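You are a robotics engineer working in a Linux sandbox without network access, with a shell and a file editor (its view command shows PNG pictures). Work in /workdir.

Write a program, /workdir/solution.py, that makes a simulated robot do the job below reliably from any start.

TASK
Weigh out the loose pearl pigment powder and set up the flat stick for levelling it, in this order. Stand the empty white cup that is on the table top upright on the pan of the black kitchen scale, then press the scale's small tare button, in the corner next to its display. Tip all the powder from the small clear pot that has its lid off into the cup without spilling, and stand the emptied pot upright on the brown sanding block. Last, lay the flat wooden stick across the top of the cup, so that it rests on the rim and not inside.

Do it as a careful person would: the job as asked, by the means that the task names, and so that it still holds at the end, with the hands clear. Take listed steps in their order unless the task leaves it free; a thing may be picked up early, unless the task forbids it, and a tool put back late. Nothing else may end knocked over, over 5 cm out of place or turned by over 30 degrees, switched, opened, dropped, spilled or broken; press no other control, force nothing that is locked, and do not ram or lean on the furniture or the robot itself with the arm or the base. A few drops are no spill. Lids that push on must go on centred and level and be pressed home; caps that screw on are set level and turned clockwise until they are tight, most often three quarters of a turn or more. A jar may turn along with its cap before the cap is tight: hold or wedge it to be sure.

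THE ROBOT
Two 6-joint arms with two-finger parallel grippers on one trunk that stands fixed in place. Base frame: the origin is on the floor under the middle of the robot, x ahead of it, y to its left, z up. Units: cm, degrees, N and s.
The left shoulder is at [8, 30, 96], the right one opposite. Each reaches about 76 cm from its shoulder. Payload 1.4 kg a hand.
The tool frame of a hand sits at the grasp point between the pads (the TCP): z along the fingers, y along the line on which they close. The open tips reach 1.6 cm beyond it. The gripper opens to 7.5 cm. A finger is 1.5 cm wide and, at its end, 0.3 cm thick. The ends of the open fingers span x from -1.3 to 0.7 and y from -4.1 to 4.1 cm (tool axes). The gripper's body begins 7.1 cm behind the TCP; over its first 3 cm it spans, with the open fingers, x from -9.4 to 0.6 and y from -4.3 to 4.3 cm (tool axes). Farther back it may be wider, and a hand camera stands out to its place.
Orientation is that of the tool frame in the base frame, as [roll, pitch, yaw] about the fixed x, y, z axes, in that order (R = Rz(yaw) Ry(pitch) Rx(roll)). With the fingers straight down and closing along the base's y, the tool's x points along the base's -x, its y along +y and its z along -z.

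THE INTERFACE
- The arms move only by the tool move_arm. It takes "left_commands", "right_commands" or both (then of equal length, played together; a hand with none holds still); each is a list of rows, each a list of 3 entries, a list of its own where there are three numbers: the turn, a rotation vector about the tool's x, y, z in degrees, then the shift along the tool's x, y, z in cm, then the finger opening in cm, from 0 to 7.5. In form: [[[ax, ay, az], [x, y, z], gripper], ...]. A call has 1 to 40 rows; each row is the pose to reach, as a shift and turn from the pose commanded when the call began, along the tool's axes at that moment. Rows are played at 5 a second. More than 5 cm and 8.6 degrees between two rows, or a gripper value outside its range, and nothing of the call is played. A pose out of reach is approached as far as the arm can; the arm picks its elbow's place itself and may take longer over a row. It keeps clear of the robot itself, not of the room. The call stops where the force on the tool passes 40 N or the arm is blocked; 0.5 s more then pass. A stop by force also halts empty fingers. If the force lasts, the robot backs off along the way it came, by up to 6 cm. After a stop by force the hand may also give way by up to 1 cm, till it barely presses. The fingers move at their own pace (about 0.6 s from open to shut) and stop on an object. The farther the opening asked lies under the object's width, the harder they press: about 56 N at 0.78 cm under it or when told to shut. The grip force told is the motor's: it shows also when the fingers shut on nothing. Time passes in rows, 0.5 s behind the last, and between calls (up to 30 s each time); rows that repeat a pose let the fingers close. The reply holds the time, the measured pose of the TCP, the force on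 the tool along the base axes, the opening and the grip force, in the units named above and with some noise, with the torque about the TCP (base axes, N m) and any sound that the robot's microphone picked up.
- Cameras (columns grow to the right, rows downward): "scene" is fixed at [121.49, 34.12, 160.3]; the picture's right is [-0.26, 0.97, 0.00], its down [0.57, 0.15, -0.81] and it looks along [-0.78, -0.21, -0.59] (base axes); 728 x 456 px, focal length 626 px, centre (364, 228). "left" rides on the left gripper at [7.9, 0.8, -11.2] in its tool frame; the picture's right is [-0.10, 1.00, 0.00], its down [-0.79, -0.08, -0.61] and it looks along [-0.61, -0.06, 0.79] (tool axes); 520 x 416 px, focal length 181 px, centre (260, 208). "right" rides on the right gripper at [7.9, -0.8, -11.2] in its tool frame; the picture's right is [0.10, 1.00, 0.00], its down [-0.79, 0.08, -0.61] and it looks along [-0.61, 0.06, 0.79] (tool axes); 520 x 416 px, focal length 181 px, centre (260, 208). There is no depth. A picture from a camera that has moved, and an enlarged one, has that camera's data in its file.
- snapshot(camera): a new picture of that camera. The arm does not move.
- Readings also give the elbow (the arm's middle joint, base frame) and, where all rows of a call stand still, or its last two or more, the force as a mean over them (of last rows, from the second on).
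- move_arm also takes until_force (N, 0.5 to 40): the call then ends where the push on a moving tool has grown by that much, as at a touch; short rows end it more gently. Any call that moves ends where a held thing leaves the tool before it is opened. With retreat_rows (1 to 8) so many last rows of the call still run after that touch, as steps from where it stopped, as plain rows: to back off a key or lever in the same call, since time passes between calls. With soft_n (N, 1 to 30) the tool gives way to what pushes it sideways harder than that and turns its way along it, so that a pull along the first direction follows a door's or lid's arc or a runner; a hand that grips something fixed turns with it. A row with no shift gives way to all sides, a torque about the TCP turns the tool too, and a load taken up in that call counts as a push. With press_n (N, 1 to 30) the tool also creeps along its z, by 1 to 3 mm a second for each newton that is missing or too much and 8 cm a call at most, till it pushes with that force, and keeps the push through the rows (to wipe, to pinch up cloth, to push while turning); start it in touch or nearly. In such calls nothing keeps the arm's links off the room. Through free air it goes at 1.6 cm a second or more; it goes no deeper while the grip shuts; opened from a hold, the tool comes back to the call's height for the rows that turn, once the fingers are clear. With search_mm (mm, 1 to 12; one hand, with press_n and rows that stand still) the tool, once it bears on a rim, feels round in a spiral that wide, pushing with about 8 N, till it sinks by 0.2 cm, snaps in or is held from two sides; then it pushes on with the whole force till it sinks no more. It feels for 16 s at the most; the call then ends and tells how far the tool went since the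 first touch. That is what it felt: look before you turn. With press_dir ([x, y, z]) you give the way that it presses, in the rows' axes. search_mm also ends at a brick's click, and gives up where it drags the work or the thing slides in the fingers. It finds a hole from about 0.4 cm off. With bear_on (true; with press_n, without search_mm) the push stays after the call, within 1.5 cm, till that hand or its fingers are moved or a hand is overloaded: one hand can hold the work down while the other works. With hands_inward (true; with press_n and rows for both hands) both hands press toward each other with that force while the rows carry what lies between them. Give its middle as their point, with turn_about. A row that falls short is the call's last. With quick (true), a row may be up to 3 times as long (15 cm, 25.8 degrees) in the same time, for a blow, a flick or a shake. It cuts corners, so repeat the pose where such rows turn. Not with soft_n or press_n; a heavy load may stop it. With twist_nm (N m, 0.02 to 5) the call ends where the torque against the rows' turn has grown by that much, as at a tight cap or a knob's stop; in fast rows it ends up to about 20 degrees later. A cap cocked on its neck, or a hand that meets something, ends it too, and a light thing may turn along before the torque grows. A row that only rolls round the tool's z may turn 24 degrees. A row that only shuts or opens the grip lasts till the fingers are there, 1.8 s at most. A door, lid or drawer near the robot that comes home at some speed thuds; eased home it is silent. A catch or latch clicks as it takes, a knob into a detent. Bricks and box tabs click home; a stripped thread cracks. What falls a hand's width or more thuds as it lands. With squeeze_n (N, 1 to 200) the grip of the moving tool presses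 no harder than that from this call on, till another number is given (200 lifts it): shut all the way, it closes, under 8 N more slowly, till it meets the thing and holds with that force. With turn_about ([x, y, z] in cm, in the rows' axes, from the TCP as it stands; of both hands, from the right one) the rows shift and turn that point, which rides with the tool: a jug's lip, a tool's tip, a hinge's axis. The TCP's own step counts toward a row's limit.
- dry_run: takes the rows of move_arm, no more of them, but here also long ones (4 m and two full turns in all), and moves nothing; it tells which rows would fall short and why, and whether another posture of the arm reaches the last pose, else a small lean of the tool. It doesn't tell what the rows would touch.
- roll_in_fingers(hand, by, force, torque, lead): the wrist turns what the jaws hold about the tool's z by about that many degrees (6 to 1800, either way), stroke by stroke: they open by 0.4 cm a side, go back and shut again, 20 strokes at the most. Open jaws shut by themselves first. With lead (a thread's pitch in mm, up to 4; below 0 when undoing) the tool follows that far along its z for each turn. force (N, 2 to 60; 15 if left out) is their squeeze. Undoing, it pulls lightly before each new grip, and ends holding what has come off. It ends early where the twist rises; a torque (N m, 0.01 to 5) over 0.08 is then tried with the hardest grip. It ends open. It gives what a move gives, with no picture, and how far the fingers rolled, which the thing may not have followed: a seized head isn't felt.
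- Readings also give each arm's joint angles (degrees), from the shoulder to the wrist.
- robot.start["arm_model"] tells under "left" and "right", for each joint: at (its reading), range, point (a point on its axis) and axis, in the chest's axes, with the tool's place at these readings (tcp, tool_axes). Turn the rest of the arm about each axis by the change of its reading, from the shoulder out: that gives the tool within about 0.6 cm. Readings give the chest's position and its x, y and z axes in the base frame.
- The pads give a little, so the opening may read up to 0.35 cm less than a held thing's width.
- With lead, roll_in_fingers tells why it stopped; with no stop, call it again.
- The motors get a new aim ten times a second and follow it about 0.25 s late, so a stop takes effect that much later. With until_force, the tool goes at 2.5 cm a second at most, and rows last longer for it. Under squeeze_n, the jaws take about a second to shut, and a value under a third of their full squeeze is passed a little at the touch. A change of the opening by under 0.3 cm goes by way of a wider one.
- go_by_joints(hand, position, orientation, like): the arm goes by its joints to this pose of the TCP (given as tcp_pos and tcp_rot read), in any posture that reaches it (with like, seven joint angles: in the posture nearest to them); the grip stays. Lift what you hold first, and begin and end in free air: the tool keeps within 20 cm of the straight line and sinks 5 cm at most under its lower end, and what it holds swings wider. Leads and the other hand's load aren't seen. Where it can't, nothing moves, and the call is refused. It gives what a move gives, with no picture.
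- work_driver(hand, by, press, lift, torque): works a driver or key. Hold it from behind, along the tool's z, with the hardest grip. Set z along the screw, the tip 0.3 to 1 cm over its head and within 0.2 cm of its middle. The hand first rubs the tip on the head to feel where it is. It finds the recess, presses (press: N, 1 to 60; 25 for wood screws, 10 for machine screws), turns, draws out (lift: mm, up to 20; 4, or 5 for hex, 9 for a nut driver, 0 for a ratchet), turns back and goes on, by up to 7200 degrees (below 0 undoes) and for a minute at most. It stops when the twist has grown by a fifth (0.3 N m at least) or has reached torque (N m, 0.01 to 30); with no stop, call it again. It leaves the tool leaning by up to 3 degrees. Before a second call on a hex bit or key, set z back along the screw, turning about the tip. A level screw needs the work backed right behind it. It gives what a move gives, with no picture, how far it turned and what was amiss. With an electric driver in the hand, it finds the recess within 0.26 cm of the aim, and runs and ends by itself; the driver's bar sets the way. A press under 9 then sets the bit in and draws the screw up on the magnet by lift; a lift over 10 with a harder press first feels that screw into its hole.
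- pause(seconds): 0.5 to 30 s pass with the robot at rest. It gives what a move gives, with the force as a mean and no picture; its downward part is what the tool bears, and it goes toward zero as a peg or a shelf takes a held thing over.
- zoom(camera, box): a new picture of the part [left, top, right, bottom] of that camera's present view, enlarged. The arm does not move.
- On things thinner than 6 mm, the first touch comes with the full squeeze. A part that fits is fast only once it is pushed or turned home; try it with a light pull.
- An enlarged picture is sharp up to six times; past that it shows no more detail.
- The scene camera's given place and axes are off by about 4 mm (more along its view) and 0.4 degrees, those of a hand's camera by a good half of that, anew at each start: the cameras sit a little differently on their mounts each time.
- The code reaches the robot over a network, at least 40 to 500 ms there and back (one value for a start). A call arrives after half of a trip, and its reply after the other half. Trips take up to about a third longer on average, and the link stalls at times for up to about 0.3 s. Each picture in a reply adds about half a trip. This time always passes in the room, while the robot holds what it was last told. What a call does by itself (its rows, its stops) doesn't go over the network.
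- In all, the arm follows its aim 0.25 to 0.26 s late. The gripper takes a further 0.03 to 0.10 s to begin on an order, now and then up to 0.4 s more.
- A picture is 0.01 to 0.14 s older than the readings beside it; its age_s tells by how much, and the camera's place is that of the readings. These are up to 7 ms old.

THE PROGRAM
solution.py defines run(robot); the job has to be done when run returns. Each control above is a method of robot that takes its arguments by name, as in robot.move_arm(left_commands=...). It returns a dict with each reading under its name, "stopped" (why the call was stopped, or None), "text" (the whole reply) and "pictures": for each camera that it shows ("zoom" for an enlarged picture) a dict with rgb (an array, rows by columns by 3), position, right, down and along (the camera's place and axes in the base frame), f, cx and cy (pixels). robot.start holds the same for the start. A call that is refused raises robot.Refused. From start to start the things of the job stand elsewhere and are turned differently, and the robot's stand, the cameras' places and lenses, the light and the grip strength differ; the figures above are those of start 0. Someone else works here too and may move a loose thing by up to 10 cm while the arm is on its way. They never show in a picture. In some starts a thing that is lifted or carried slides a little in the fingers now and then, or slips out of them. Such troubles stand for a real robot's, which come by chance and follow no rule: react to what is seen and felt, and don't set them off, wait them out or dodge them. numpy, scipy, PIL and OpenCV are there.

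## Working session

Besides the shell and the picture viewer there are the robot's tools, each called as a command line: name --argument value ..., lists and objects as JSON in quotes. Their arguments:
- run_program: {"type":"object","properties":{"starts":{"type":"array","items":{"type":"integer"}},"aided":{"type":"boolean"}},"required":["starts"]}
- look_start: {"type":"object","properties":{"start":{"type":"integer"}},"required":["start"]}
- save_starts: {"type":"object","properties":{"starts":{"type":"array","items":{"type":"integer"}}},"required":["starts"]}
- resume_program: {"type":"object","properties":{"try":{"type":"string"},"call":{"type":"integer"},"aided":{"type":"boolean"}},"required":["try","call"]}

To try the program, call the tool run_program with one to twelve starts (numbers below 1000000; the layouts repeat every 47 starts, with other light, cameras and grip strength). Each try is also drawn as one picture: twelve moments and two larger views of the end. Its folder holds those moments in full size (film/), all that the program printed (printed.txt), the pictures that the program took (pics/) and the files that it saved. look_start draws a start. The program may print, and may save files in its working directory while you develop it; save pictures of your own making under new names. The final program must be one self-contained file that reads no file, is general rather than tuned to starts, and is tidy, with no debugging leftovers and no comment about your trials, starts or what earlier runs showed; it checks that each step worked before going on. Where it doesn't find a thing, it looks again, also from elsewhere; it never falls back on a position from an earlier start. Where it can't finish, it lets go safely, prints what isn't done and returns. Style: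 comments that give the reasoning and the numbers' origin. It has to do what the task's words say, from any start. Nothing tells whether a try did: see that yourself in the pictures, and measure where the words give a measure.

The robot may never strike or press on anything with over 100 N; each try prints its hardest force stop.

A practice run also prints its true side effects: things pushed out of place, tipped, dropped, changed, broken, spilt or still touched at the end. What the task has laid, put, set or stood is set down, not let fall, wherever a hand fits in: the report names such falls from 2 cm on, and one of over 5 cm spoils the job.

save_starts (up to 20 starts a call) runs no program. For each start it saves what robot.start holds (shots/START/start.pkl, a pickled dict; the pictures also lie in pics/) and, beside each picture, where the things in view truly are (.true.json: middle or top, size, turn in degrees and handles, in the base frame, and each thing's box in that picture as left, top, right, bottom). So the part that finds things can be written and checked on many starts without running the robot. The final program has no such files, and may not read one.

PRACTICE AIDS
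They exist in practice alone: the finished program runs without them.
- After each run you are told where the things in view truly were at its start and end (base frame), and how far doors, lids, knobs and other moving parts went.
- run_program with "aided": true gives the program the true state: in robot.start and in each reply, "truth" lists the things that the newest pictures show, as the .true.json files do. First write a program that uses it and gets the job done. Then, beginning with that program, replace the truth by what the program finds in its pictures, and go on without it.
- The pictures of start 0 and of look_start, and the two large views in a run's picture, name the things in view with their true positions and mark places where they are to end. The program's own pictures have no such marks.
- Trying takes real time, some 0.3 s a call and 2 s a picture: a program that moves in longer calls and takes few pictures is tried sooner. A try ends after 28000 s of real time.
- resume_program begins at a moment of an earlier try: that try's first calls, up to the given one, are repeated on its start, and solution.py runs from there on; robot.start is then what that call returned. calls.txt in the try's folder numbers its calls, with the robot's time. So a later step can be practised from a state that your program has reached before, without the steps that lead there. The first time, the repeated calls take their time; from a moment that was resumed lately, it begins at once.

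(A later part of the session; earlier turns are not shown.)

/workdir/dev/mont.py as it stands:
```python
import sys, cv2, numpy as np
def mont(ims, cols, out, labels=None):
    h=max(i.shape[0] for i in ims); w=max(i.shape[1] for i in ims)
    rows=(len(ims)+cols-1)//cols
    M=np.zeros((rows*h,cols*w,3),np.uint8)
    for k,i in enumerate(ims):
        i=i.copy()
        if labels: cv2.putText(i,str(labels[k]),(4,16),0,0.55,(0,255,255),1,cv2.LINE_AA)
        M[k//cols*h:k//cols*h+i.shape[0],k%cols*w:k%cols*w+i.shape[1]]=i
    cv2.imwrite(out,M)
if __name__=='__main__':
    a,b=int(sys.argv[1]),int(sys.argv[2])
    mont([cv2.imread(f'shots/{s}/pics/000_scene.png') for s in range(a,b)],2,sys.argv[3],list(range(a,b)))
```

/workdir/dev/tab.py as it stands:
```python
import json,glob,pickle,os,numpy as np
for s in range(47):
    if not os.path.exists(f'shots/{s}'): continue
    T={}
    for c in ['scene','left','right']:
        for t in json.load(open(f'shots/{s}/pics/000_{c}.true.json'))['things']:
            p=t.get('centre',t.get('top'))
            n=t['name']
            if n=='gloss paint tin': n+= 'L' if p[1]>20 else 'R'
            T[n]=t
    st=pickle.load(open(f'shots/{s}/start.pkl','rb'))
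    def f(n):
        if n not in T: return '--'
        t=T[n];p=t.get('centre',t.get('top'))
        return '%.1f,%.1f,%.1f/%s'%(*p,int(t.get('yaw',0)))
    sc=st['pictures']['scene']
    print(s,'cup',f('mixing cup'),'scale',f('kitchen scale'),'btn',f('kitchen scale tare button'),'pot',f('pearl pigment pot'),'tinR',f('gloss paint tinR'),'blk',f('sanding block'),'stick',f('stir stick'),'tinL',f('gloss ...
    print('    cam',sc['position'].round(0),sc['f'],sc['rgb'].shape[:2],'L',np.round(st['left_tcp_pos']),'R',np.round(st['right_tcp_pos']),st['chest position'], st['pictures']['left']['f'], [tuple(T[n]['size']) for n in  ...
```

save_starts --starts '[40,41,42,43,44,45,46,86,47,48,49,50,51,52,53,54,55,56,57,58]'

```text
shots/40: start.pkl, pics/000_scene.true.json, pics/000_right.true.json, pics/000_left.true.json
shots/41: start.pkl, pics/000_scene.true.json, pics/000_right.true.json, pics/000_left.true.json
shots/42: start.pkl, pics/000_scene.true.json, pics/000_right.true.json, pics/000_left.true.json
shots/43: start.pkl, pics/000_scene.true.json, pics/000_right.true.json, pics/000_left.true.json
shots/44: start.pkl, pics/000_scene.true.json, pics/000_right.true.json, pics/000_left.true.json
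shots/45: start.pkl, pics/000_scene.true.json, pics/000_right.true.json, pics/000_left.true.json
shots/46: start.pkl, pics/000_scene.true.json, pics/000_right.true.json, pics/000_left.true.json
start 86: the simulator could not run this start; take another
shots/47: start.pkl, pics/000_scene.true.json, pics/000_right.true.json, pics/000_left.true.json
shots/48: start.pkl, pics/000_scene.true.json, pics/000_right.true.json, pics/000_left.true.json
shots/49: start.pkl, pics/000_scene.true.json, pics/000_right.true.json, pics/000_left.true.json
shots/50: start.pkl, pics/000_scene.true.json, pics/000_right.true.json, pics/000_left.true.json
shots/51: start.pkl, pics/000_scene.true.json, pics/000_right.true.json, pics/000_left.true.json
shots/52: start.pkl, pics/000_scene.true.json, pics/000_right.true.json, pics/000_left.true.json
shots/53: start.pkl, pics/000_scene.true.json, pics/000_right.true.json, pics/000_left.true.json
shots/54: start.pkl, pics/000_scene.true.json, pics/000_right.true.json, pics/000_left.true.json
shots/55: start.pkl, pics/000_scene.true.json, pics/000_right.true.json, pics/000_left.true.json
shots/56: start.pkl, pics/000_scene.true.json, pics/000_right.true.json, pics/000_left.true.json
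shots/57: start.pkl, pics/000_scene.true.json, pics/000_right.true.json, pics/000_left.true.json
shots/58: start.pkl, pics/000_scene.true.json, pics/000_right.true.json, pics/000_left.true.json
```

```bash
cd /workdir; sed -i 's/range(47)/list(range(39,50))+[86]/' dev/tab.py; python3 dev/tab.py
cat > solution.py <<'E'
import numpy as np, pickle
from scipy.spatial.transform import Rotation as Rot
def proj(p,X):
    d=np.asarray(X,float)-p['position']
    z=d@p['along']
    return np.array([p['cx']+p['f']*(d@p['right'])/z,p['cy']+p['f']*(d@p['down'])/z]),z
def run(robot):
    s=robot.start
    print([m for m in dir(robot) if not m.startswith('_')])
    print(s.get('truth'))
    sc=s['pictures']['scene']
    for X,r in [([69.5,27.2,94.7],7),([53.1,0.3,104],5),([43,15,92],7),([48,42.6,102],11),(s['left_tcp_pos']+np.array([0,0,8]),16),(s['right_tcp_pos']+np.array([0,0,8]),16)]:
        (u,v),z=proj(sc,X); h=r*sc['f']/z
        q=robot.zoom(camera='scene',box=[u-h,v-h,u+h,v+h])
        print(q['text']); print({k:(v.shape if k=='rgb' else v) for k,v in q['pictures']['zoom'].items()})
    rows=[[[0,0,0],[0,0,-4*i],7.5] for i in range(1,7)]
    q=robot.move_arm(left_commands=rows,right_commands=rows)
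    print(q['text'],q['pictures'].keys(),q.keys())
    q=robot.pause(seconds=1); print(q['text'])
    q=robot.snapshot(camera='left'); print(q['text'])
    q=robot.dry_run(left_commands=[[[0,0,0],[-50,0,0],7.5]]); print(q)
    q=robot.go_by_joints(hand='left',position=[50,30,115],orientation=[180,45,180]); print(q['text'])
    q=robot.snapshot(camera='left'); print(q['text'])
    q=robot.snapshot(camera='scene'); print(q['text'])
E
```

```text
40 cup 61.2,23.3,94.7/27 scale 51.0,-5.4,90.9/-90 btn 42.4,-10.9,91.9/0 pot 56.1,-21.5,104.0/-170 tinR 55.0,-22.4,95.9/-90 blk 50.0,-40.9,91.5/57 stick 48.0,19.6,101.9/-105 tinL --
    cam [ 79.  49. 167.] 518.6 (456, 728) L [31. 30. 89.] R [ 31. -30.  88.] [0.02, -0.0, 96.02] 181.1 
41 cup 74.8,4.6,94.7/-25 scale 56.0,-4.4,90.9/-90 btn 47.4,-9.9,91.9/0 pot 61.1,-21.7,104.0/8 tinR 60.0,-21.4,95.9/-90 blk 49.3,-39.2,91.5/94 stick 53.0,20.6,101.9/-105 tinL 53.0,20.6,95.9/-90
    cam [ 63. -76. 168.] 553.4 (456, 728) L [31. 30. 89.] R [ 31. -30.  88.] [0.0, 0.0, 96.01] 181.1 
42 cup 74.6,9.6,94.7/-27 scale 56.0,2.8,90.9/-90 btn 47.4,-2.7,91.9/0 pot 59.0,-15.9,104.0/-86 tinR 60.0,-14.2,95.9/-90 blk 49.1,-30.4,91.5/131 stick 53.0,27.8,101.9/-105 tinL 53.0,27.8,95.9/-90
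    cam [ 25.  43. 180.] 471.5 (456, 728) L [30. 30. 89.] R [ 31. -30.  88.] [-0.02, 0.01, 95.99] 181.1 
43 cup 61.0,28.5,94.7/-90 scale 51.0,12.5,90.9/-90 btn 42.4,7.0,91.9/0 pot 55.4,-6.2,104.0/88 tinR 55.0,-4.5,95.9/-90 blk 57.3,-25.9,91.5/99 stick 48.0,37.5,101.9/-105 tinL 48.0,37.5,95.9/-90
    cam [  7. -48. 173.] 454.1 (456, 728) L [30. 30. 89.] R [ 31. -30.  88.] [0.01, 0.01, 95.98] 181.1 
44 cup 66.0,28.0,94.7/-90 scale 56.0,12.0,90.9/-90 btn 47.4,6.5,91.9/0 pot 61.5,-5.7,104.0/-109 tinR 60.0,-5.0,95.9/-90 blk 54.5,-23.4,91.5/158 stick 53.0,37.0,101.9/-105 tinL 53.0,37.0,95.9/-90
    cam [ 38.  84. 160.] 528.0 (456, 728) L [31. 30. 89.] R [ 31. -30.  88.] [-0.0, 0.0, 96.01] 181.1 
45 cup 72.9,32.3,94.7/30 scale 51.0,16.7,90.9/-90 btn 42.4,11.2,91.9/0 pot 55.7,-2.4,104.0/98 tinR 55.0,-0.3,95.9/-90 blk 52.8,-24.2,91.5/-162 stick 48.0,41.7,101.9/-105 tinL 48.0,41.7,95.9/-90
    cam [ 93.  58. 177.] 539.0 (456, 728) L [31. 30. 88.] R [ 31. -30.  88.] [-0.0, -0.01, 96.01] 181.1 
46 cup 72.8,-0.3,94.7/-131 scale 51.0,-12.5,90.9/-90 btn 42.4,-18.0,91.9/0 pot 53.8,-28.4,104.0/116 tinR 48.0,12.5,95.9/-90 blk 43.8,-50.6,91.5/-50 stick 48.0,12.5,101.9/-105 tinL --
    cam [121. -53. 210.] 626.4 (456, 728) L [31. 30. 88.] R [ 30. -30.  88.] [-0.01, 0.02, 95.99] 181.1 
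47 cup 69.5,27.2,94.7/-133 scale 51.0,17.6,90.9/-90 btn 42.4,12.1,91.9/0 pot 53.1,0.3,104.0/154 tinR 55.0,0.6,95.9/-90 blk 51.2,-24.1,91.5/-1 stick 48.0,42.6,101.9/-105 tinL 48.0,42.6,95.9/-90
    cam [110. -16. 172.] 626.4 (456, 728) L [30. 30. 89.] R [ 31. -30.  88.] [0.02, -0.0, 96.01] 181.1 
48 cup 72.7,1.8,94.7/-8 scale 51.0,-12.2,90.9/-90 btn 42.4,-17.7,91.9/0 pot 56.2,-28.6,104.0/143 tinR 48.0,12.8,95.9/-90 blk 51.2,-42.4,91.5/-138 stick 48.0,12.8,101.9/-105 tinL --
    cam [118. -50. 152.] 626.4 (456, 728) L [31. 30. 89.] R [ 31. -30.  88.] [-0.01, -0.0, 96.0] 181.1 
49 cup 61.0,22.5,94.7/-90 scale 51.0,6.5,90.9/-90 btn 42.4,1.0,91.9/0 pot 54.5,-13.1,104.0/1 tinR 55.0,-10.5,95.9/-90 blk 47.5,-36.0,91.5/-104 stick 48.0,31.5,101.9/-105 tinL 48.0,31.5,95.9/-90
    cam [ 68. -52. 178.] 476.4 (456, 728) L [30. 24. 88.] R [ 31. -30.  88.] [0.01, 0.0, 96.01] 181.1 
```

```bash
cd /workdir; cat solution.py; ls
```

```text
import numpy as np, pickle
from scipy.spatial.transform import Rotation as Rot
def proj(p,X):
    d=np.asarray(X,float)-p['position']
    z=d@p['along']
    return np.array([p['cx']+p['f']*(d@p['right'])/z,p['cy']+p['f']*(d@p['down'])/z]),z
def run(robot):
    s=robot.start
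    print([m for m in dir(robot) if not m.startswith('_')])
    print(s.get('truth'))
    sc=s['pictures']['scene']
    for X,r in [([69.5,27.2,94.7],7),([53.1,0.3,104],5),([43,15,92],7),([48,42.6,102],11),(s['left_tcp_pos']+np.array([0,0,8]),16),(s['right_tcp_pos']+np.array([0,0,8]),16)]:
        (u,v),z=proj(sc,X); h=r*sc['f']/z
        q=robot.zoom(camera='scene',box=[u-h,v-h,u+h,v+h])
        print(q['text']); print({k:(v.shape if k=='rgb' else v) for k,v in q['pictures']['zoom'].items()})
    rows=[[[0,0,0],[0,0,-4*i],7.5] for i in range(1,7)]
    q=robot.move_arm(left_commands=rows,right_commands=rows)
    print(q['text'],q['pictures'].keys(),q.keys())
    q=robot.pause(seconds=1); print(q['text'])
    q=robot.snapshot(camera='left'); print(q['text'])
    q=robot.dry_run(left_commands=[[[0,0,0],[-50,0,0],7.5]]); print(q)
    q=robot.go_by_joints(hand='left',position=[50,30,115],orientation=[180,45,180]); print(q['text'])
    q=robot.snapshot(camera='left'); print(q['text'])
    q=robot.snapshot(camera='scene'); print(q['text'])
dev
pics
shots
solution.py
start0
```

run_program --starts '[0]' --aided true

```text
start 0: the program crashed; ended at 0 s after 1 calls; force stops 0; side effects: none; picture: runs/004_start0/film.png
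truly, at the start (base frame, cm): mixing cup middle [69.5, 27.2, 94.7], turned -133.0 degrees; kitchen scale pan top [52.8, 17.6, 91.8], turned -90.0 degrees; kitchen scale tare button middle [42.4, 12.1, 91.9], slid to -0.0 (shut 0.0, open 0.2); pearl pigment pot middle [53.1, 0.3, 104.0], turned 154.0 degrees; sanding block middle [51.2, -24.1, 91.5], turned -1.0 degrees; stir stick middle [48.0, 42.6, 101.9], turned -105.0 degrees; gloss paint tin middle [48.0, 42.6, 95.9], turned -90.0 degrees; kitchen scale middle [51.0, 17.6, 90.9], turned -90.0 degrees; lid middle [42.0, 0.6, 90.5], turned -90.0 degrees; mixing drawer middle [56.5, -51.8, 76.5], slid to 0.0 (shut 0.0, open 38.0); gloss paint tin middle [55.0, 0.6, 95.9], turned -90.0 degrees; glove drawer middle [56.4, -0.5, 76.5], slid to 0.0 (shut 0.0, open 38.0); clamp drawer middle [56.5, 60.2, 76.5], slid to 0.0 (shut 0.0, open 38.0)
truly, at the end (base frame, cm): mixing cup middle [69.5, 27.2, 94.7], turned -133.0 degrees; kitchen scale pan top [52.8, 17.6, 91.8], turned -90.0 degrees; kitchen scale tare button middle [42.4, 12.1, 91.9], slid to -0.0 (shut 0.0, open 0.2); pearl pigment pot middle [53.1, 0.3, 104.0], turned 154.0 degrees; sanding block middle [51.2, -24.1, 91.5], turned -1.0 degrees; stir stick middle [48.0, 42.6, 101.9], turned -105.0 degrees; gloss paint tin middle [48.0, 42.6, 95.9], turned -90.0 degrees; kitchen scale middle [51.0, 17.6, 90.9], turned -90.0 degrees; lid middle [42.0, 0.6, 90.5], turned -90.0 degrees; mixing drawer middle [56.5, -51.8, 76.5], slid to 0.0 (shut 0.0, open 38.0); gloss paint tin middle [55.0, 0.6, 95.9], turned -90.0 degrees; glove drawer middle [56.4, -0.5, 76.5], slid to 0.0 (shut 0.0, open 38.0); clamp drawer middle [56.5, 60.2, 76.5], slid to 0.0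 (shut 0.0, open 38.0)
truly, parts that move: kitchen scale tare button slides from 0 (shut) to 2 (open) mm: -0 at the start, -0 to -0 on the way, -0 at the end; mixing drawer slides from 0 (shut) to 380 (open) mm: 0 at the start, 0 to 0 on the way, 0 at the end; glove drawer slides from 0 (shut) to 380 (open) mm: 0 at the start, 0 to 0 on the way, 0 at the end; clamp drawer slides from 0 (shut) to 380 (open) mm: 0 at the start, 0 to 0 on the way, 0 at the end
fused', 'start']
[{'name': 'mixing cup', 'centre': [69.5, 27.2, 94.7], 'size': [8.8, 8.6, 9.5], 'yaw': -133.0, 'tilt': 0, 'foot_top_z': [90.0, 99.5]}, {'name': 'kitchen scale pan', 'top': [52.8, 17.6, 91.8], 'size': [14.6, 14.0], 'yaw': -90.0}, {'name': 'kitchen scale tare button', 'centre': [42.4, 12.1, 91.9], 'handles': [[42.4, 12.1, 92.1]], 'moves': 'slides', 'axis': [0.0, 0.0, -1.0], 'now': -0.0, 'shut_open': [0.0, 0.2]}, {'name': 'pearl pigment pot', 'centre': [53.1, 0.3, 104.0], 'size': [5.6, 5.6, 4.4], 'yaw': 154.0, 'tilt': 0, 'foot_top_z': [101.8, 106.2]}, {'name': 'sanding block', 'centre': [51.2, -24.1, 91.5], 'size': [11.0, 6.2, 3.0], 'yaw': -1.0, 'tilt': 0, 'foot_top_z': [90.0, 93.0]}, {'name': 'stir stick', 'centre': [48.0, 42.6, 101.9], 'size': [20.0, 2.5, 0.2], 'yaw': -105.0, 'tilt': 0, 'foot_top_z': [101.8, 102.0]}, {'name': 'gloss paint tin', 'centre': [48.0, 42.6, 95.9], 'size': [10.8, 10.8, 11.8], 'yaw': -90.0, 'tilt': 0, 'foot_top_z': [90.0, 101.8]}, {'name': 'kitchen scale', 'centre': [51.0, 17.6, 90.9], 'size': [17.0, 22.0, 1.8], 'yaw': -90.0, 'tilt': 0, 'foot_top_z': [90.0, 91.8]}, {'name': 'lid', 'centre': [42.0, 0.6, 90.5], 'size': [5.5, 5.4, 1.1], 'yaw': -90.0, 'tilt': 0, 'foot_top_z': [90.0, 91.1]}, {'name': 'mixing drawer', 'centre': [56.5, -51.8, 76.5], 'handles': [[33.8, -51.8, 78.0]],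 'moves': 'slides', 'axis': [-1.0, 0.0, 0.0], 'now': 0.0, 'shut_open': [0.0, 38.0]}, {'name': 'gloss paint tin', 'centre': [55.0, 0.6, 95.9], 'size': [10.8, 10.8, 11.8], 'yaw': -90.0, 'tilt': 0, 'foot_top_z': [90.0, 101.8]}, {'name': 'glove drawer', 'centre': [56.4, -0.5, 76.5], 'handles': [[33.8, -0.5, 78.0]], 'moves': 'slides', 'axis': [-1.0, 0.0, 0.0], 'now': 0.0, 'shut_open': [0.0, 38.0]}, {'name': 'clamp drawer', 'centre': [56.5, 60.2, 76.5], 'handles': [[33.8, 60.2, 78.0]], 'moves': 'slides', 'axis': [-1.0, 0.0, 0.0], 'now': 0.0, 'shut_open': [0.0, 38.0]}]
Traceback (most recent call last):
  File "solution.py", line 14, in run
    q=robot.zoom(camera='scene',box=[u-h,v-h,u+h,v+h])
Refused: 457.0202188636428 is not a number from 0 to 456
```

```bash
cd /workdir; sed -i "s/box=\[u-h,v-h,u+h,v+h\]/box=[max(0,u-h),max(0,v-h),min(728,u+h),min(456,v+h)]/; /print(s.get/d" solution.py
```

```text
(no output)
```

run_program --starts '[0]' --aided true

```text
start 0: the program ran to its end; ended at 9 s after 13 calls; force stops 0; side effects: none; picture: runs/005_start0/film.png
truly, at the start (base frame, cm): mixing cup middle [69.5, 27.2, 94.7], turned -133.0 degrees; kitchen scale pan top [52.8, 17.6, 91.8], turned -90.0 degrees; kitchen scale tare button middle [42.4, 12.1, 91.9], slid to -0.0 (shut 0.0, open 0.2); pearl pigment pot middle [53.1, 0.3, 104.0], turned 154.0 degrees; sanding block middle [51.2, -24.1, 91.5], turned -1.0 degrees; stir stick middle [48.0, 42.6, 101.9], turned -105.0 degrees; gloss paint tin middle [48.0, 42.6, 95.9], turned -90.0 degrees; kitchen scale middle [51.0, 17.6, 90.9], turned -90.0 degrees; lid middle [42.0, 0.6, 90.5], turned -90.0 degrees; mixing drawer middle [56.5, -51.8, 76.5], slid to 0.0 (shut 0.0, open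 38.0); gloss paint tin middle [55.0, 0.6, 95.9], turned -90.0 degrees; glove drawer middle [56.4, -0.5, 76.5], slid to 0.0 (shut 0.0, open 38.0); clamp drawer middle [56.5, 60.2, 76.5], slid to 0.0 (shut 0.0, open 38.0)
truly, at the end (base frame, cm): mixing cup middle [69.5, 27.2, 94.7], turned -133.0 degrees; kitchen scale pan top [52.8, 17.6, 91.8], turned -90.0 degrees; kitchen scale tare button middle [42.4, 12.1, 91.9], slid to -0.0 (shut 0.0, open 0.2); pearl pigment pot middle [53.1, 0.3, 104.0], turned 154.0 degrees; sanding block middle [51.2, -24.1, 91.5], turned -1.0 degrees; stir stick middle [48.0, 42.6, 101.9], turned -105.0 degrees; gloss paint tin middle [48.0, 42.6, 95.9], turned -90.0 degrees; kitchen scale middle [51.0, 17.6, 90.9], turned -90.0 degrees; lid middle [42.0, 0.6, 90.5], turned -90.0 degrees; gloss paint tin middle [55.0, 0.6, 95.9], turned -90.0 degrees; mixing drawer middle [56.5, -51.8, 76.5], slid to 0.0 (shut 0.0, open 38.0); short tape strip middle [92.4, 34.4, 108.3], turned 12.0 degrees
truly, parts that move: kitchen scale tare button slides from 0 (shut) to 2 (open) mm: -0 at the start, -0 to -0 on the way, -0 at the end; mixing drawer slides from 0 (shut) to 380 (open) mm: 0 at the start, 0 to 0 on the way, 0 at the end; glove drawer slides from 0 (shut) to 380 (open) mm: 0 at the start, 0 to 0 on the way, 0 at the end; clamp drawer slides from 0 (shut) to 380 (open) mm: 0 at the start, 0 to 0 on the way, 0 at the end
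ees; no clear posture reaches the last pose from here)', 'left hand would fall short': 'row 1 (row 1: joint 4 at its end (1 is at the shoulder); short by 47.1 cm and 0.0 degrees; no clear posture reaches the last pose from here)', 'truth': [{'name': 'mixing cup', 'centre': [69.5, 27.2, 94.7], 'size': [8.8, 8.6, 9.5], 'yaw': -133.0, 'tilt': 0, 'foot_top_z': [90.0, 99.5]}, {'name': 'kitchen scale pan', 'top': [52.8, 17.6, 91.8], 'size': [14.6, 14.0], 'yaw': -90.0}, {'name': 'kitchen scale tare button', 'centre': [42.4, 12.1, 91.9], 'handles': [[42.4, 12.1, 92.1]], 'moves': 'slides', 'axis': [0.0, 0.0, -1.0], 'now': -0.0, 'shut_open': [0.0, 0.2]}, {'name': 'pearl pigment pot', 'centre': [53.1, 0.3, 104.0], 'size': [5.6, 5.6, 4.4], 'yaw': 154.0, 'tilt': 0, 'foot_top_z': [101.8, 106.2]}, {'name': 'sanding block', 'centre': [51.2, -24.1, 91.5], 'size': [11.0, 6.2, 3.0], 'yaw': -1.0, 'tilt': 0, 'foot_top_z': [90.0, 93.0]}, {'name': 'stir stick', 'centre': [48.0, 42.6, 101.9], 'size': [20.0, 2.5, 0.2], 'yaw': -105.0, 'tilt': 0, 'foot_top_z': [101.8, 102.0]}, {'name': 'gloss paint tin', 'centre': [48.0, 42.6, 95.9], 'size': [10.8, 10.8, 11.8], 'yaw': -90.0, 'tilt': 0, 'foot_top_z': [90.0, 101.8]}, {'name': 'kitchen scale', 'centre': [51.0, 17.6, 90.9], 'size': [17.0, 22.0, 1.8], 'yaw': -90.0, 'tilt': 0, 'foot_top_z': [90.0, 91.8]}, {'name': 'lid', 'centre': [42.0, 0.6, 90.5], 'size': [5.5, 5.4, 1.1], 'yaw': -90.0, 'tilt': 0, 'foot_top_z': [90.0, 91.1]}, {'name': 'gloss paint tin', 'centre': [55.0, 0.6, 95.9], 'size': [10.8, 10.8, 11.8], 'yaw': -90.0, 'tilt': 0, 'foot_top_z': [90.0, 101.8]}, {'name': 'mixing drawer', 'centre': [56.5, -51.8, 76.5], 'handles': [[33.8, -51.8, 78.0]], 'moves': 'slides', 'axis': [-1.0, 0.0, 0.0], 'now': 0.0, 'shut_open': [0.0, 38.0]}], 'pictures': {}}
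clock: 8.1
left_tcp_pos: [49.87, 29.87, 115.12]
left_tcp_rot: [179.8, 45.0, 179.5]
left_wrist_force: [-3.4, -0.2, -4.8]
left_ft_torque: [-0.03, -0.05, -0.06]
left_finger_gap: 7.49
left_finger_force: 0.1
left_joint angles: [0.2, 15.0, 0.0, 55.9, 64.2, 90.0, -0.2]
left_elbow: [14.9, 30.1, 121.27]
right_tcp_pos: [30.39, -29.95, 103.38]
right_tcp_rot: [179.7, 0.4, -179.9]
right_wrist_force: [-3.6, -1.6, -1.7]
right_ft_torque: [0.0, -0.05, 0.02]
right_finger_gap: 7.5
right_finger_force: 0.1
right_joint angles: [-0.1, 4.2, 0.0, 87.8, 87.5, 89.7, -0.2]
right_elbow: [10.06, -29.86, 122.27]
chest position: [0.0, 0.01, 96.0]
chest axes: [[1.0, 0.0, 0.0], [0.0, 1.0, 0.0], [0.0, 0.0, 1.0]]
taken
taken
```

```bash
cd /workdir/runs/005_start0; ls . pics film; cat calls.txt | cut -c1-200; cut -c1-400 printed.txt | grep -v truth | head -70
```

```text
.:
calls.txt
film
film.png
pics
printed.txt
solution.py

film:
00_0s.png
01_0s.png
02_6s.png
03_6s.png
04_6s.png
05_6s.png
06_9s.png
07_9s.png
08_9s.png
09_9s.png
10_9s.png
11_9s.png

pics:
000_left.json
000_left.png
000_right.json
000_right.png
000_scene.json
000_scene.png
001_zoom.json
001_zoom.png
002_zoom.json
002_zoom.png
003_zoom.json
003_zoom.png
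004_zoom.json
004_zoom.png
005_zoom.json
005_zoom.png
006_zoom.json
006_zoom.png
010_left.json
010_left.png
013_left.json
013_left.png
014_scene.json
014_scene.png
1 0.2 s zoom
2 0.6 s zoom
3 1.1 s zoom
4 1.6 s zoom
5 2.0 s zoom
6 2.4 s zoom
7 4.2 s move_arm
8 6.0 s pause
9 6.3 s snapshot
10 6.8 s dry_run
11 8.1 s go_by_joints
12 8.4 s snapshot
13 8.9 s snapshot
['Refused', 'start']
4.23 times; it has an f, cx and cy of its own
{'position': array([121.49,  34.12, 160.3 ]), 'right': array([-0.2599,  0.9656,  0.    ]), 'down': array([ 0.5678,  0.1528, -0.8088]), 'along': array([-0.781 , -0.2102, -0.588 ]), 'f': 2652.3, 'cx': 139.4, 'cy': -509.3, 'age_s': 0.075, 'rgb': (456, 728, 3)}
6.82 times; it has an f, cx and cy of its own
{'position': array([121.49,  34.12, 160.3 ]), 'right': array([-0.2599,  0.9656,  0.    ]), 'down': array([ 0.5678,  0.1528, -0.8088]), 'along': array([-0.781 , -0.2102, -0.588 ]), 'f': 4269.8, 'cx': 1042.5, 'cy': 158.1, 'age_s': 0.081, 'rgb': (456, 728, 3)}
5.49 times; it has an f, cx and cy of its own
{'position': array([121.49,  34.12, 160.3 ]), 'right': array([-0.2599,  0.9656,  0.    ]), 'down': array([ 0.5678,  0.1528, -0.8088]), 'along': array([-0.781 , -0.2102, -0.588 ]), 'f': 3437.4, 'cx': 300.9, 'cy': -24.7, 'age_s': 0.098, 'rgb': (456, 728, 3)}
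2.97 times; it has an f, cx and cy of its own
{'position': array([121.49,  34.12, 160.3 ]), 'right': array([-0.2599,  0.9656,  0.    ]), 'down': array([ 0.5678,  0.1528, -0.8088]), 'along': array([-0.781 , -0.2102, -0.588 ]), 'f': 1863.3, 'cx': -201.6, 'cy': 88.6, 'age_s': 0.084, 'rgb': (456, 728, 3)}
2.49 times; it has an f, cx and cy of its own
{'position': array([121.49,  34.12, 160.3 ]), 'right': array([-0.2599,  0.9656,  0.    ]), 'down': array([ 0.5678,  0.1528, -0.8088]), 'along': array([-0.781 , -0.2102, -0.588 ]), 'f': 1559.2, 'cx': 85.6, 'cy': 245.9, 'age_s': 0.104, 'rgb': (456, 728, 3)}
2.78 times; it has an f, cx and cy of its own
{'position': array([121.49,  34.12, 160.3 ]), 'right': array([-0.2599,  0.9656,  0.    ]), 'down': array([ 0.5678,  0.1528, -0.8088]), 'along': array([-0.781 , -0.2102, -0.588 ]), 'f': 1738.6, 'cx': 909.8, 'cy': 366.6, 'age_s': 0.077, 'rgb': (456, 728, 3)}
clock: 4.2
left_tcp_pos: [30.19, 29.82, 103.02]
left_tcp_rot: [-179.6, -0.7, 179.3]
left_wrist_force: [-4.8, 0.0, -3.0]
left_ft_torque: [0.0, -0.02, -0.04]
left_finger_gap: 7.49
left_finger_force: 0.0
left_joint angles: [0.3, 4.6, 0.0, 88.5, 87.7, 89.6, -0.5]
left_elbow: [10.36, 30.1, 122.11]
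left hand out of reach, approached as far as the arm can: row 4 (row 4: joint 4 at its end (1 is at the shoulder); short by 2.2 cm and 0.0 degrees)
right_tcp_pos: [30.37, -29.97, 103.3]
right_tcp_rot: [179.7, 0.3, -179.9]
right_wrist_force: [-3.5, -0.6, -5.2]
right_ft_torque: [0.04, -0.06, 0.04]
right_finger_gap: 7.5
right_finger_force: 0.1
right_joint angles: [-0.1, 4.2, 0.0, 88.0, 87.5, 89.7, -0.2]
right_elbow: [9.92, -30.05, 122.25]
right hand out of reach, approached as far as the arm can: row 4 (row 4: joint 4 at its end (1 is at the shoulder); short by 1.1 cm and 0.0 degrees)
left joints allow a turn about the tool's z of: [110.0, -110.0]
right joints allow a turn about the tool's z of: [120.0, -120.0]
chest position: [0.0, 0.01, 96.0]
chest axes: [[1.0, 0.0, 0.0], [0.0, 1.0, 0.0], [0.0, 0.0, 1.0]] dict_keys([]) dict_keys(['stopped', 'text', 'clock', 'left_tcp_pos', 'left_tcp_rot', 'left_wrist_force', 'left_ft_torque', 'left_finger_gap', 'left_finger_force', 'left_joint angles', 'left_elbow', 'left hand out of reach, approached as far as the arm can', 'right_tcp_pos', 'right_tcp_rot', 'right_wrist_force', 'right_ft_torque', 'rig
clock: 6.0
left_tcp_pos: [30.2, 29.83, 103.03]
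left_tcp_rot: [-179.6, -0.7, 179.3]
left_wrist_force: [-2.5, -1.4, -2.8]
left_mean force: [-2.85, -0.23, -2.24]
left_ft_torque: [-0.03, -0.06, -0.01]
left_finger_gap: 7.49
left_finger_force: 0.0
left_joint angles: [0.3, 4.6, 0.0, 88.5, 87.6, 89.6, -0.5]
left_elbow: [10.36, 30.1, 122.11]
right_tcp_pos: [30.38, -29.96, 103.37]
right_tcp_rot: [179.7, 0.4, -179.9]
right_wrist_force: [-2.3, 0.4, -2.2]
right_mean force: [-2.93, -0.6, -2.35]
right_ft_torque: [0.0, -0.04, 0.02]
right_finger_gap: 7.5
right_finger_force: 0.2
right_joint angles: [-0.1, 4.2, 0.0, 87.9, 87.5, 89.7, -0.2]
right_elbow: [9.92, -30.05, 122.25]
chest position: [0.0, 0.01, 96.0]
chest axes: [[1.0, 0.0, 0.0], [0.0, 1.0, 0.0], [0.0, 0.0, 1.0]]
taken
clock: 8.1
left_tcp_pos: [49.87, 29.87, 115.12]
left_tcp_rot: [179.8, 45.0, 179.5]
left_wrist_force: [-3.4, -0.2, -4.8]
left_ft_torque: [-0.03, -0.05, -0.06]
left_finger_gap: 7.49
left_finger_force: 0.1
left_joint angles: [0.2, 15.0, 0.0, 55.9, 64.2, 90.0, -0.2]
left_elbow: [14.9, 30.1, 121.27]
right_tcp_pos: [30.39, -29.95, 103.38]
right_tcp_rot: [179.7, 0.4, -179.9]
right_wrist_force: [-3.6, -1.6, -1.7]
```

```bash
cd /workdir; python3 -c "
import sys; sys.path.insert(0,'dev')
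from mont import *
mont([cv2.imread(f'runs/005_start0/pics/00{i}_zoom.png') for i in range(1,7)],2,'dev/m0.png')
mont([cv2.imread(f'runs/005_start0/pics/{i}.png') for i in ['013_left','014_scene']],2,'dev/m1.png')
"
```

```text
(no output)
```

View /workdir/dev/m0.png

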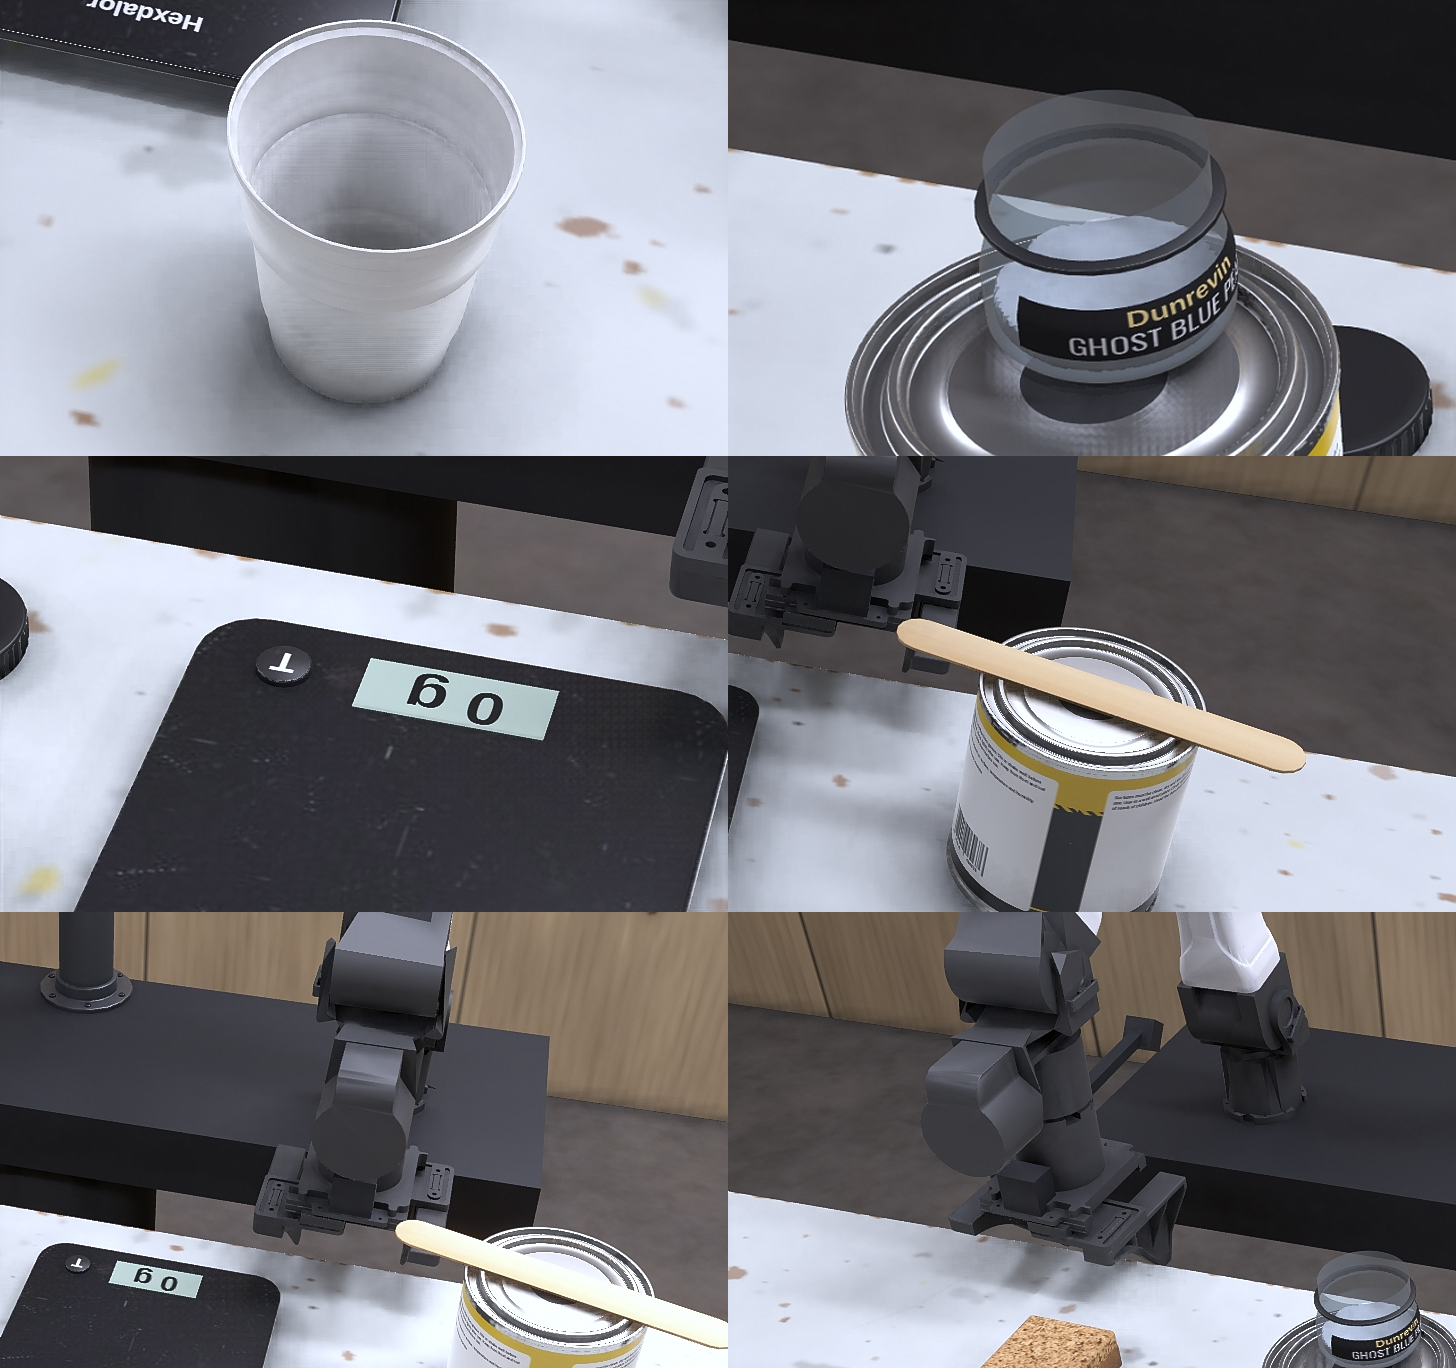

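View /workdir/dev/m1.png

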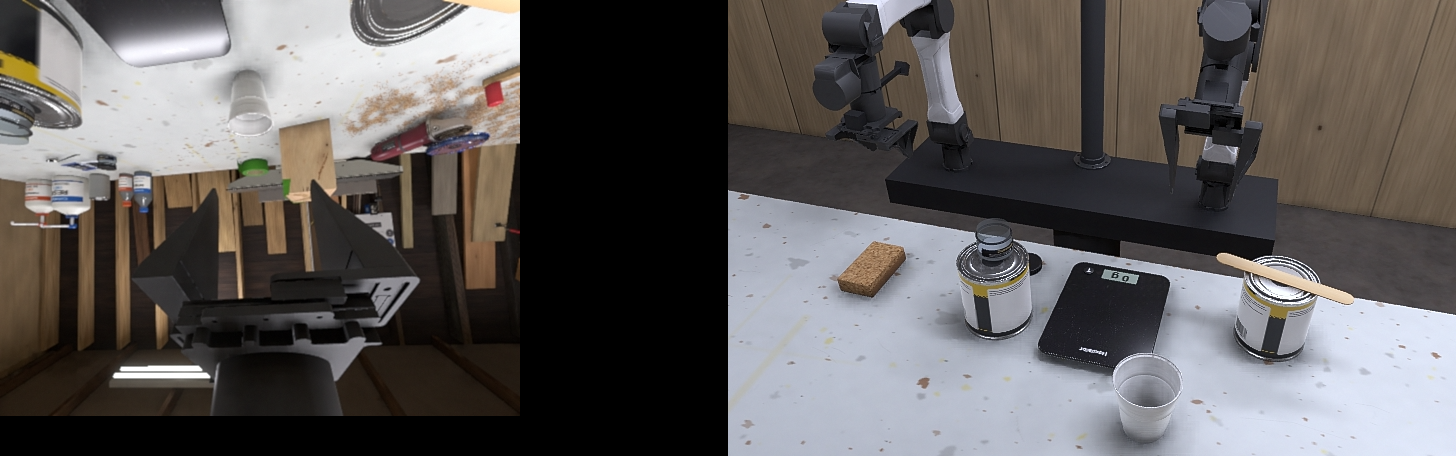

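```bash
cd /workdir; cat > dev/base.py <<'E'
import numpy as np, cv2, pickle
from scipy.spatial.transform import Rotation as Rot
def rotvec(v):
    return cv2.Rodrigues(np.asarray(v,float))[0]
def logrot(R):
    return Rot.from_matrix(R).as_rotvec()
def pose(R,p):
    T=np.eye(4); T[:3,:3]=R; T[:3,3]=p; return T
def aim(yaw,pitch,roll=0.):
    r=np.radians
    return rotvec([0,0,r(yaw)])@rotvec([0,r(180-pitch),0])@rotvec([0,0,r(roll)])
class Chain:
    def __init__(s,start,side):
        m=start['arm_model'][side]; J=[0,1,3,4,5,6]
        chest=np.array(start['chest position'])
        s.lo,s.hi=np.array(m['range'])[J].T
        s.at=np.array(m['at'])[J]; s.pts=np.array(m['point'])[J]+chest
        s.ax=np.array(m['axis'])[J]; s.ax/=np.linalg.norm(s.ax,axis=1)[:,None]
        s.tool=pose(Rot.from_matrix(np.array(m['tool_axes']).T).as_matrix(),m['tcp']+chest)
        zero=np.array([0,0,0,0,90.,0]); F=s.frames(zero)
        s.tool=F[-1]@s.tool
        s.pts=np.array([f[:3,:3]@p+f[:3,3] for f,p in zip(F,s.pts)])
        s.ax=np.round([f[:3,:3]@a for f,a in zip(F,s.ax)]); s.at=zero
        s.wrist=np.array([s.pts[5,0],s.pts[0,1],s.pts[4,2]])
    def frames(s,q):
        T=np.eye(4); out=[]
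        for p,a,d in zip(s.pts,s.ax,np.radians(q-s.at)):
            R=rotvec(a*d); T=T@pose(R,p-R@p); out.append(T)
        return out
    def fk(s,q): return s.frames(q)[-1]@s.tool
    def ik(s,T):
        G=T@np.linalg.inv(s.tool); W=G[:3,:3]@s.wrist+G[:3,3]-s.pts[0]
        az=np.arctan2(W[1],W[0])
        phi,b,c=Rot.from_matrix(rotvec([0,0,-az])@G[:3,:3]).as_euler('YXZ')
        z=lambda v: v[2]+1j*v[0]
        a0,a1,a2,a3=z(s.pts[1]-s.pts[0]),z(s.pts[2]-s.pts[1]),z(s.pts[3]-s.pts[2]),z(s.wrist-s.pts[3])
        w=W[2]+1j*np.hypot(W[0],W[1])-a0-a3*np.exp(1j*phi)
        spare=abs(a1)+abs(a2)-abs(w)
        e=np.arccos(np.clip((abs(w)**2-abs(a1)**2-abs(a2)**2)/(2*abs(a1)*abs(a2)),-1,1))-np.angle(a2/a1)
        sh=np.angle(w/(a1+a2*np.exp(1j*e)))
        q=np.degrees([az*s.ax[0,2],sh,e,(phi-sh-e+np.pi)%(2*np.pi)-np.pi,b*s.ax[4,0],c*s.ax[5,2]])+s.at
        return q,spare,min((q-s.lo).min(),(s.hi-q).min())
def readpose(r,side):
    return pose(Rot.from_euler('xyz',r[side+'_tcp_rot'],degrees=True).as_matrix(),r[side+'_tcp_pos'])
def readq(r,side): return np.array(r[side+'_joint angles'])[[0,1,3,4,5,6]]
def proj(p,X):
    d=np.asarray(X,float)-p['position']
    z=d@p['along']
    return np.stack([p['cx']+p['f']*(d@p['right'])/z,p['cy']+p['f']*(d@p['down'])/z],-1),z
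class Hand:
    def __init__(s,robot,side):
        s.robot=robot; s.side=side; s.ch=Chain(robot.start,side); s.r=robot.start; s.grip=7.5
    def play(s,Ts,grip=None,**kw):
        if grip is not None: s.grip=grip
        for k in range(0,len(Ts),40):
            I=np.linalg.inv(readpose(s.r,s.side) if k==0 else Ts[k-1])
            rows=[[list(np.degrees(logrot((I@T)[:3,:3]))),list((I@T)[:3,3]),s.grip] for T in Ts[k:k+40]]
            s.r=s.robot.move_arm(**{s.side+'_commands':rows},**kw)
            if s.r['stopped']: print('stopped',s.r['stopped']); break
        return s.r
    def line(s,T,step=3.,turn=6.,**kw):
        A=readpose(s.r,s.side); v=logrot(A[:3,:3].T@T[:3,:3]); d=T[:3,3]-A[:3,3]
        n=int(max(np.linalg.norm(d)/step,np.degrees(np.linalg.norm(v))/turn))+1
        return s.play([pose(A[:3,:3]@rotvec(v*i/n),A[:3,3]+d*i/n) for i in range(1,n+1)],**kw)
    def joint(s,T,**kw):
        q1,sp,mg=s.ch.ik(T); q0=s.ch.ik(readpose(s.r,s.side))[0]
        if sp<0 or mg<0: print('unreach',q1,sp,mg); return None
        n=1
        while True:
            Ts=[s.ch.fk(q0+(q1-q0)*i/n) for i in range(n+1)]
            if all(np.linalg.norm((a-b)[:3,3])<4 and np.linalg.norm(logrot(a[:3,:3].T@b[:3,:3]))<0.13 for a,b in zip(Ts,Ts[1:])): break
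            n+=1
        return s.play(Ts[1:],**kw)
    def polar(s,az,D,z,pitch,roll=0,dyaw=0):
        b=s.ch.pts[0]; a=np.radians(az)
        return pose(aim(az+dyaw,pitch,roll),[b[0]+D*np.cos(a),b[1]+D*np.sin(a),z])
def zoom_at(robot,cam,pic,X,r):
    (u,v),z=proj(pic,X); h=r*pic['f']/z; H,W=pic['rgb'].shape[:2]
    return robot.zoom(camera=cam,box=[float(max(0,u-h)),float(max(0,v-h)),float(min(W,u+h)),float(min(H,v+h))])['pictures']['zoom']
E
cat > dev/ex2.py <<'E'
def run(robot):
    st=robot.start; log={'start':st,'tiles':[],'shots':[],'hand':[]}
    H={k:Hand(robot,k) for k in ['left','right']}
    for k,h in H.items():
        T=readpose(h.r,k); T[2,3]=max(T[2,3],101); h.line(T)
        h.joint(h.polar(0,26,118,35))
        h.joint(h.polar(70*(1 if k=='left' else -1),30,120,35))
    for i in range(2):
        for j in range(2):
            log['tiles'].append(robot.zoom(camera='scene',box=[364*i,228*j,364*i+364,228*j+228])['pictures']['zoom'])
    rng=np.random.default_rng(1)
    for k,h in H.items():
        sg=1 if k=='left' else -1
        h.joint(h.polar(0,35,120,35))
        n=0
        while n<22:
            T=h.polar(-sg*rng.uniform(-15,45),rng.uniform(32,66),rng.uniform(115,125),rng.uniform(0,60),rng.uniform(-100,100)*(rng.random()<.6),rng.uniform(-30,30)*(rng.random()<.6))
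            q,sp,mg=h.ch.ik(T)
            if sp<0.5 or mg<4 or (T[:3,:3]@[-.61,0,.79])[2]>-0.1: continue
            n+=1
            h.joint(T)
            p=robot.snapshot(camera=k)
            log['shots'].append((k,T,dict(h.r),p['pictures'][k]))
            print(k,np.round(readpose(h.r,k)[:3,3]-T[:3,3],2),np.round(np.degrees(logrot(T[:3,:3].T@readpose(h.r,k)[:3,:3])),1),h.r[k+'_wrist_force'])
        if k=='left':
            for T,g in [(pose(aim(0,30,-75),[55,20,114]),7.5),(pose(aim(-20,60,-90),[60,20,114]),0),(pose(aim(-20,60,0),[60,20,114]),0)]:
                h.joint(T,grip=g); h.play([readpose(h.r,k)]*4)
                log['hand'].append((dict(h.r),zoom_at(robot,'scene',st['pictures']['scene'],T[:3,3]-6*T[:3,2],13),robot.snapshot(camera=k)['pictures'][k]))
        h.joint(h.polar(0,35,120,35),grip=7.5)
        h.joint(h.polar(70*sg,30,120,35))
    pickle.dump(log,open('log.pkl','wb'))
E
cat dev/base.py dev/ex2.py > solution.py
python3 - <<'E'
import sys; sys.path.insert(0,'dev')
from base import *
st=pickle.load(open('shots/0/start.pkl','rb'))
for k in ['left','right']:
    c=Chain(st,k); print(c.pts.round(2),c.ax,c.tool.round(3),c.wrist)
    print(c.ik(readpose(st,k)),readq(st,k))
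    for q in [[20,30,60,10,60,50],[-30,60,40,-20,120,-90]]:
        print(c.ik(c.fk(np.array(q,float))))
print(aim(0,0).round(2),aim(0,45).round(2))
E
```

```text
[[  6.    30.01  91.91]
 [  8.    30.01  96.  ]
 [  8.    30.01 122.4 ]
 [  2.    30.   146.9 ]
 [ -1.95  30.01 154.29]
 [  1.99  30.01 157.82]] [[ 0.  0. -1.]
 [ 0.  1.  0.]
 [ 0.  1.  0.]
 [ 0.  1.  0.]
 [-1.  0. -0.]
 [ 0.  0. -1.]] [[  1.      0.     -0.      6.397]
 [ -0.      1.     -0.     30.01 ]
 [  0.      0.      1.    170.92 ]
 [  0.      0.      0.      1.   ]] [  1.98967502  30.01       154.2923101 ]
(array([  0.30496202,   7.69531274, 117.56999839,  55.6383502 ,
        89.60688054,  -0.29614905]), np.float64(19.760490133695622), np.float64(32.36164979630095)) [  0.3   7.7 117.6  55.7  89.6  -0.3]
(array([20.00087089, 29.98785139, 60.02498027,  9.98708103, 60.00085766,
       50.00017462]), np.float64(4.148976931666304), np.float64(58.00085766048056))
(array([-29.99692809,  60.01898943,  39.95263457, -19.971932  ,
       120.00302524, -90.00061597]), np.float64(1.3424393446309892), np.float64(27.99938402725799))
[[  6.   -29.99  91.91]
 [  8.   -29.98  96.  ]
 [  8.   -29.99 122.4 ]
 [  2.01 -29.98 146.9 ]
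 [ -1.95 -29.99 154.3 ]
 [  2.01 -29.99 157.83]] [[ 0.  0.  1.]
 [ 0.  1. -0.]
 [ 0.  1.  0.]
 [ 0.  1. -0.]
 [ 1. -0. -0.]
 [ 0. -0.  1.]] [[  1.      0.      0.      6.407]
 [ -0.      1.     -0.    -29.987]
 [ -0.      0.      1.    170.929]
 [  0.      0.      0.      1.   ]] [  2.00768144 -29.99       154.2964876 ]
(array([ -0.22036885,   7.86771396, 118.46034662,  53.36965845,
        89.69641778,  -0.21418657]), np.float64(20.076023126533272), np.float64(34.63034154514464)) [ -0.2   7.9 118.4  53.4  89.7  -0.2]
(array([19.99923592, 30.00709781, 59.98450371, 10.00847508, 59.99924753,
       49.99984679]), np.float64(4.141329098858023), np.float64(57.98450371430464))
(array([-30.00226389,  59.98922101,  40.02810647, -20.01710053,
       119.9977705 , -89.99954607]), np.float64(1.3498424475511541), np.float64(28.000453926111604))
[[-1.  0.  0.]
 [ 0.  1.  0.]
 [-0.  0. -1.]] [[-0.71  0.    0.71]
 [ 0.    1.    0.  ]
 [-0.71  0.   -0.71]]
```

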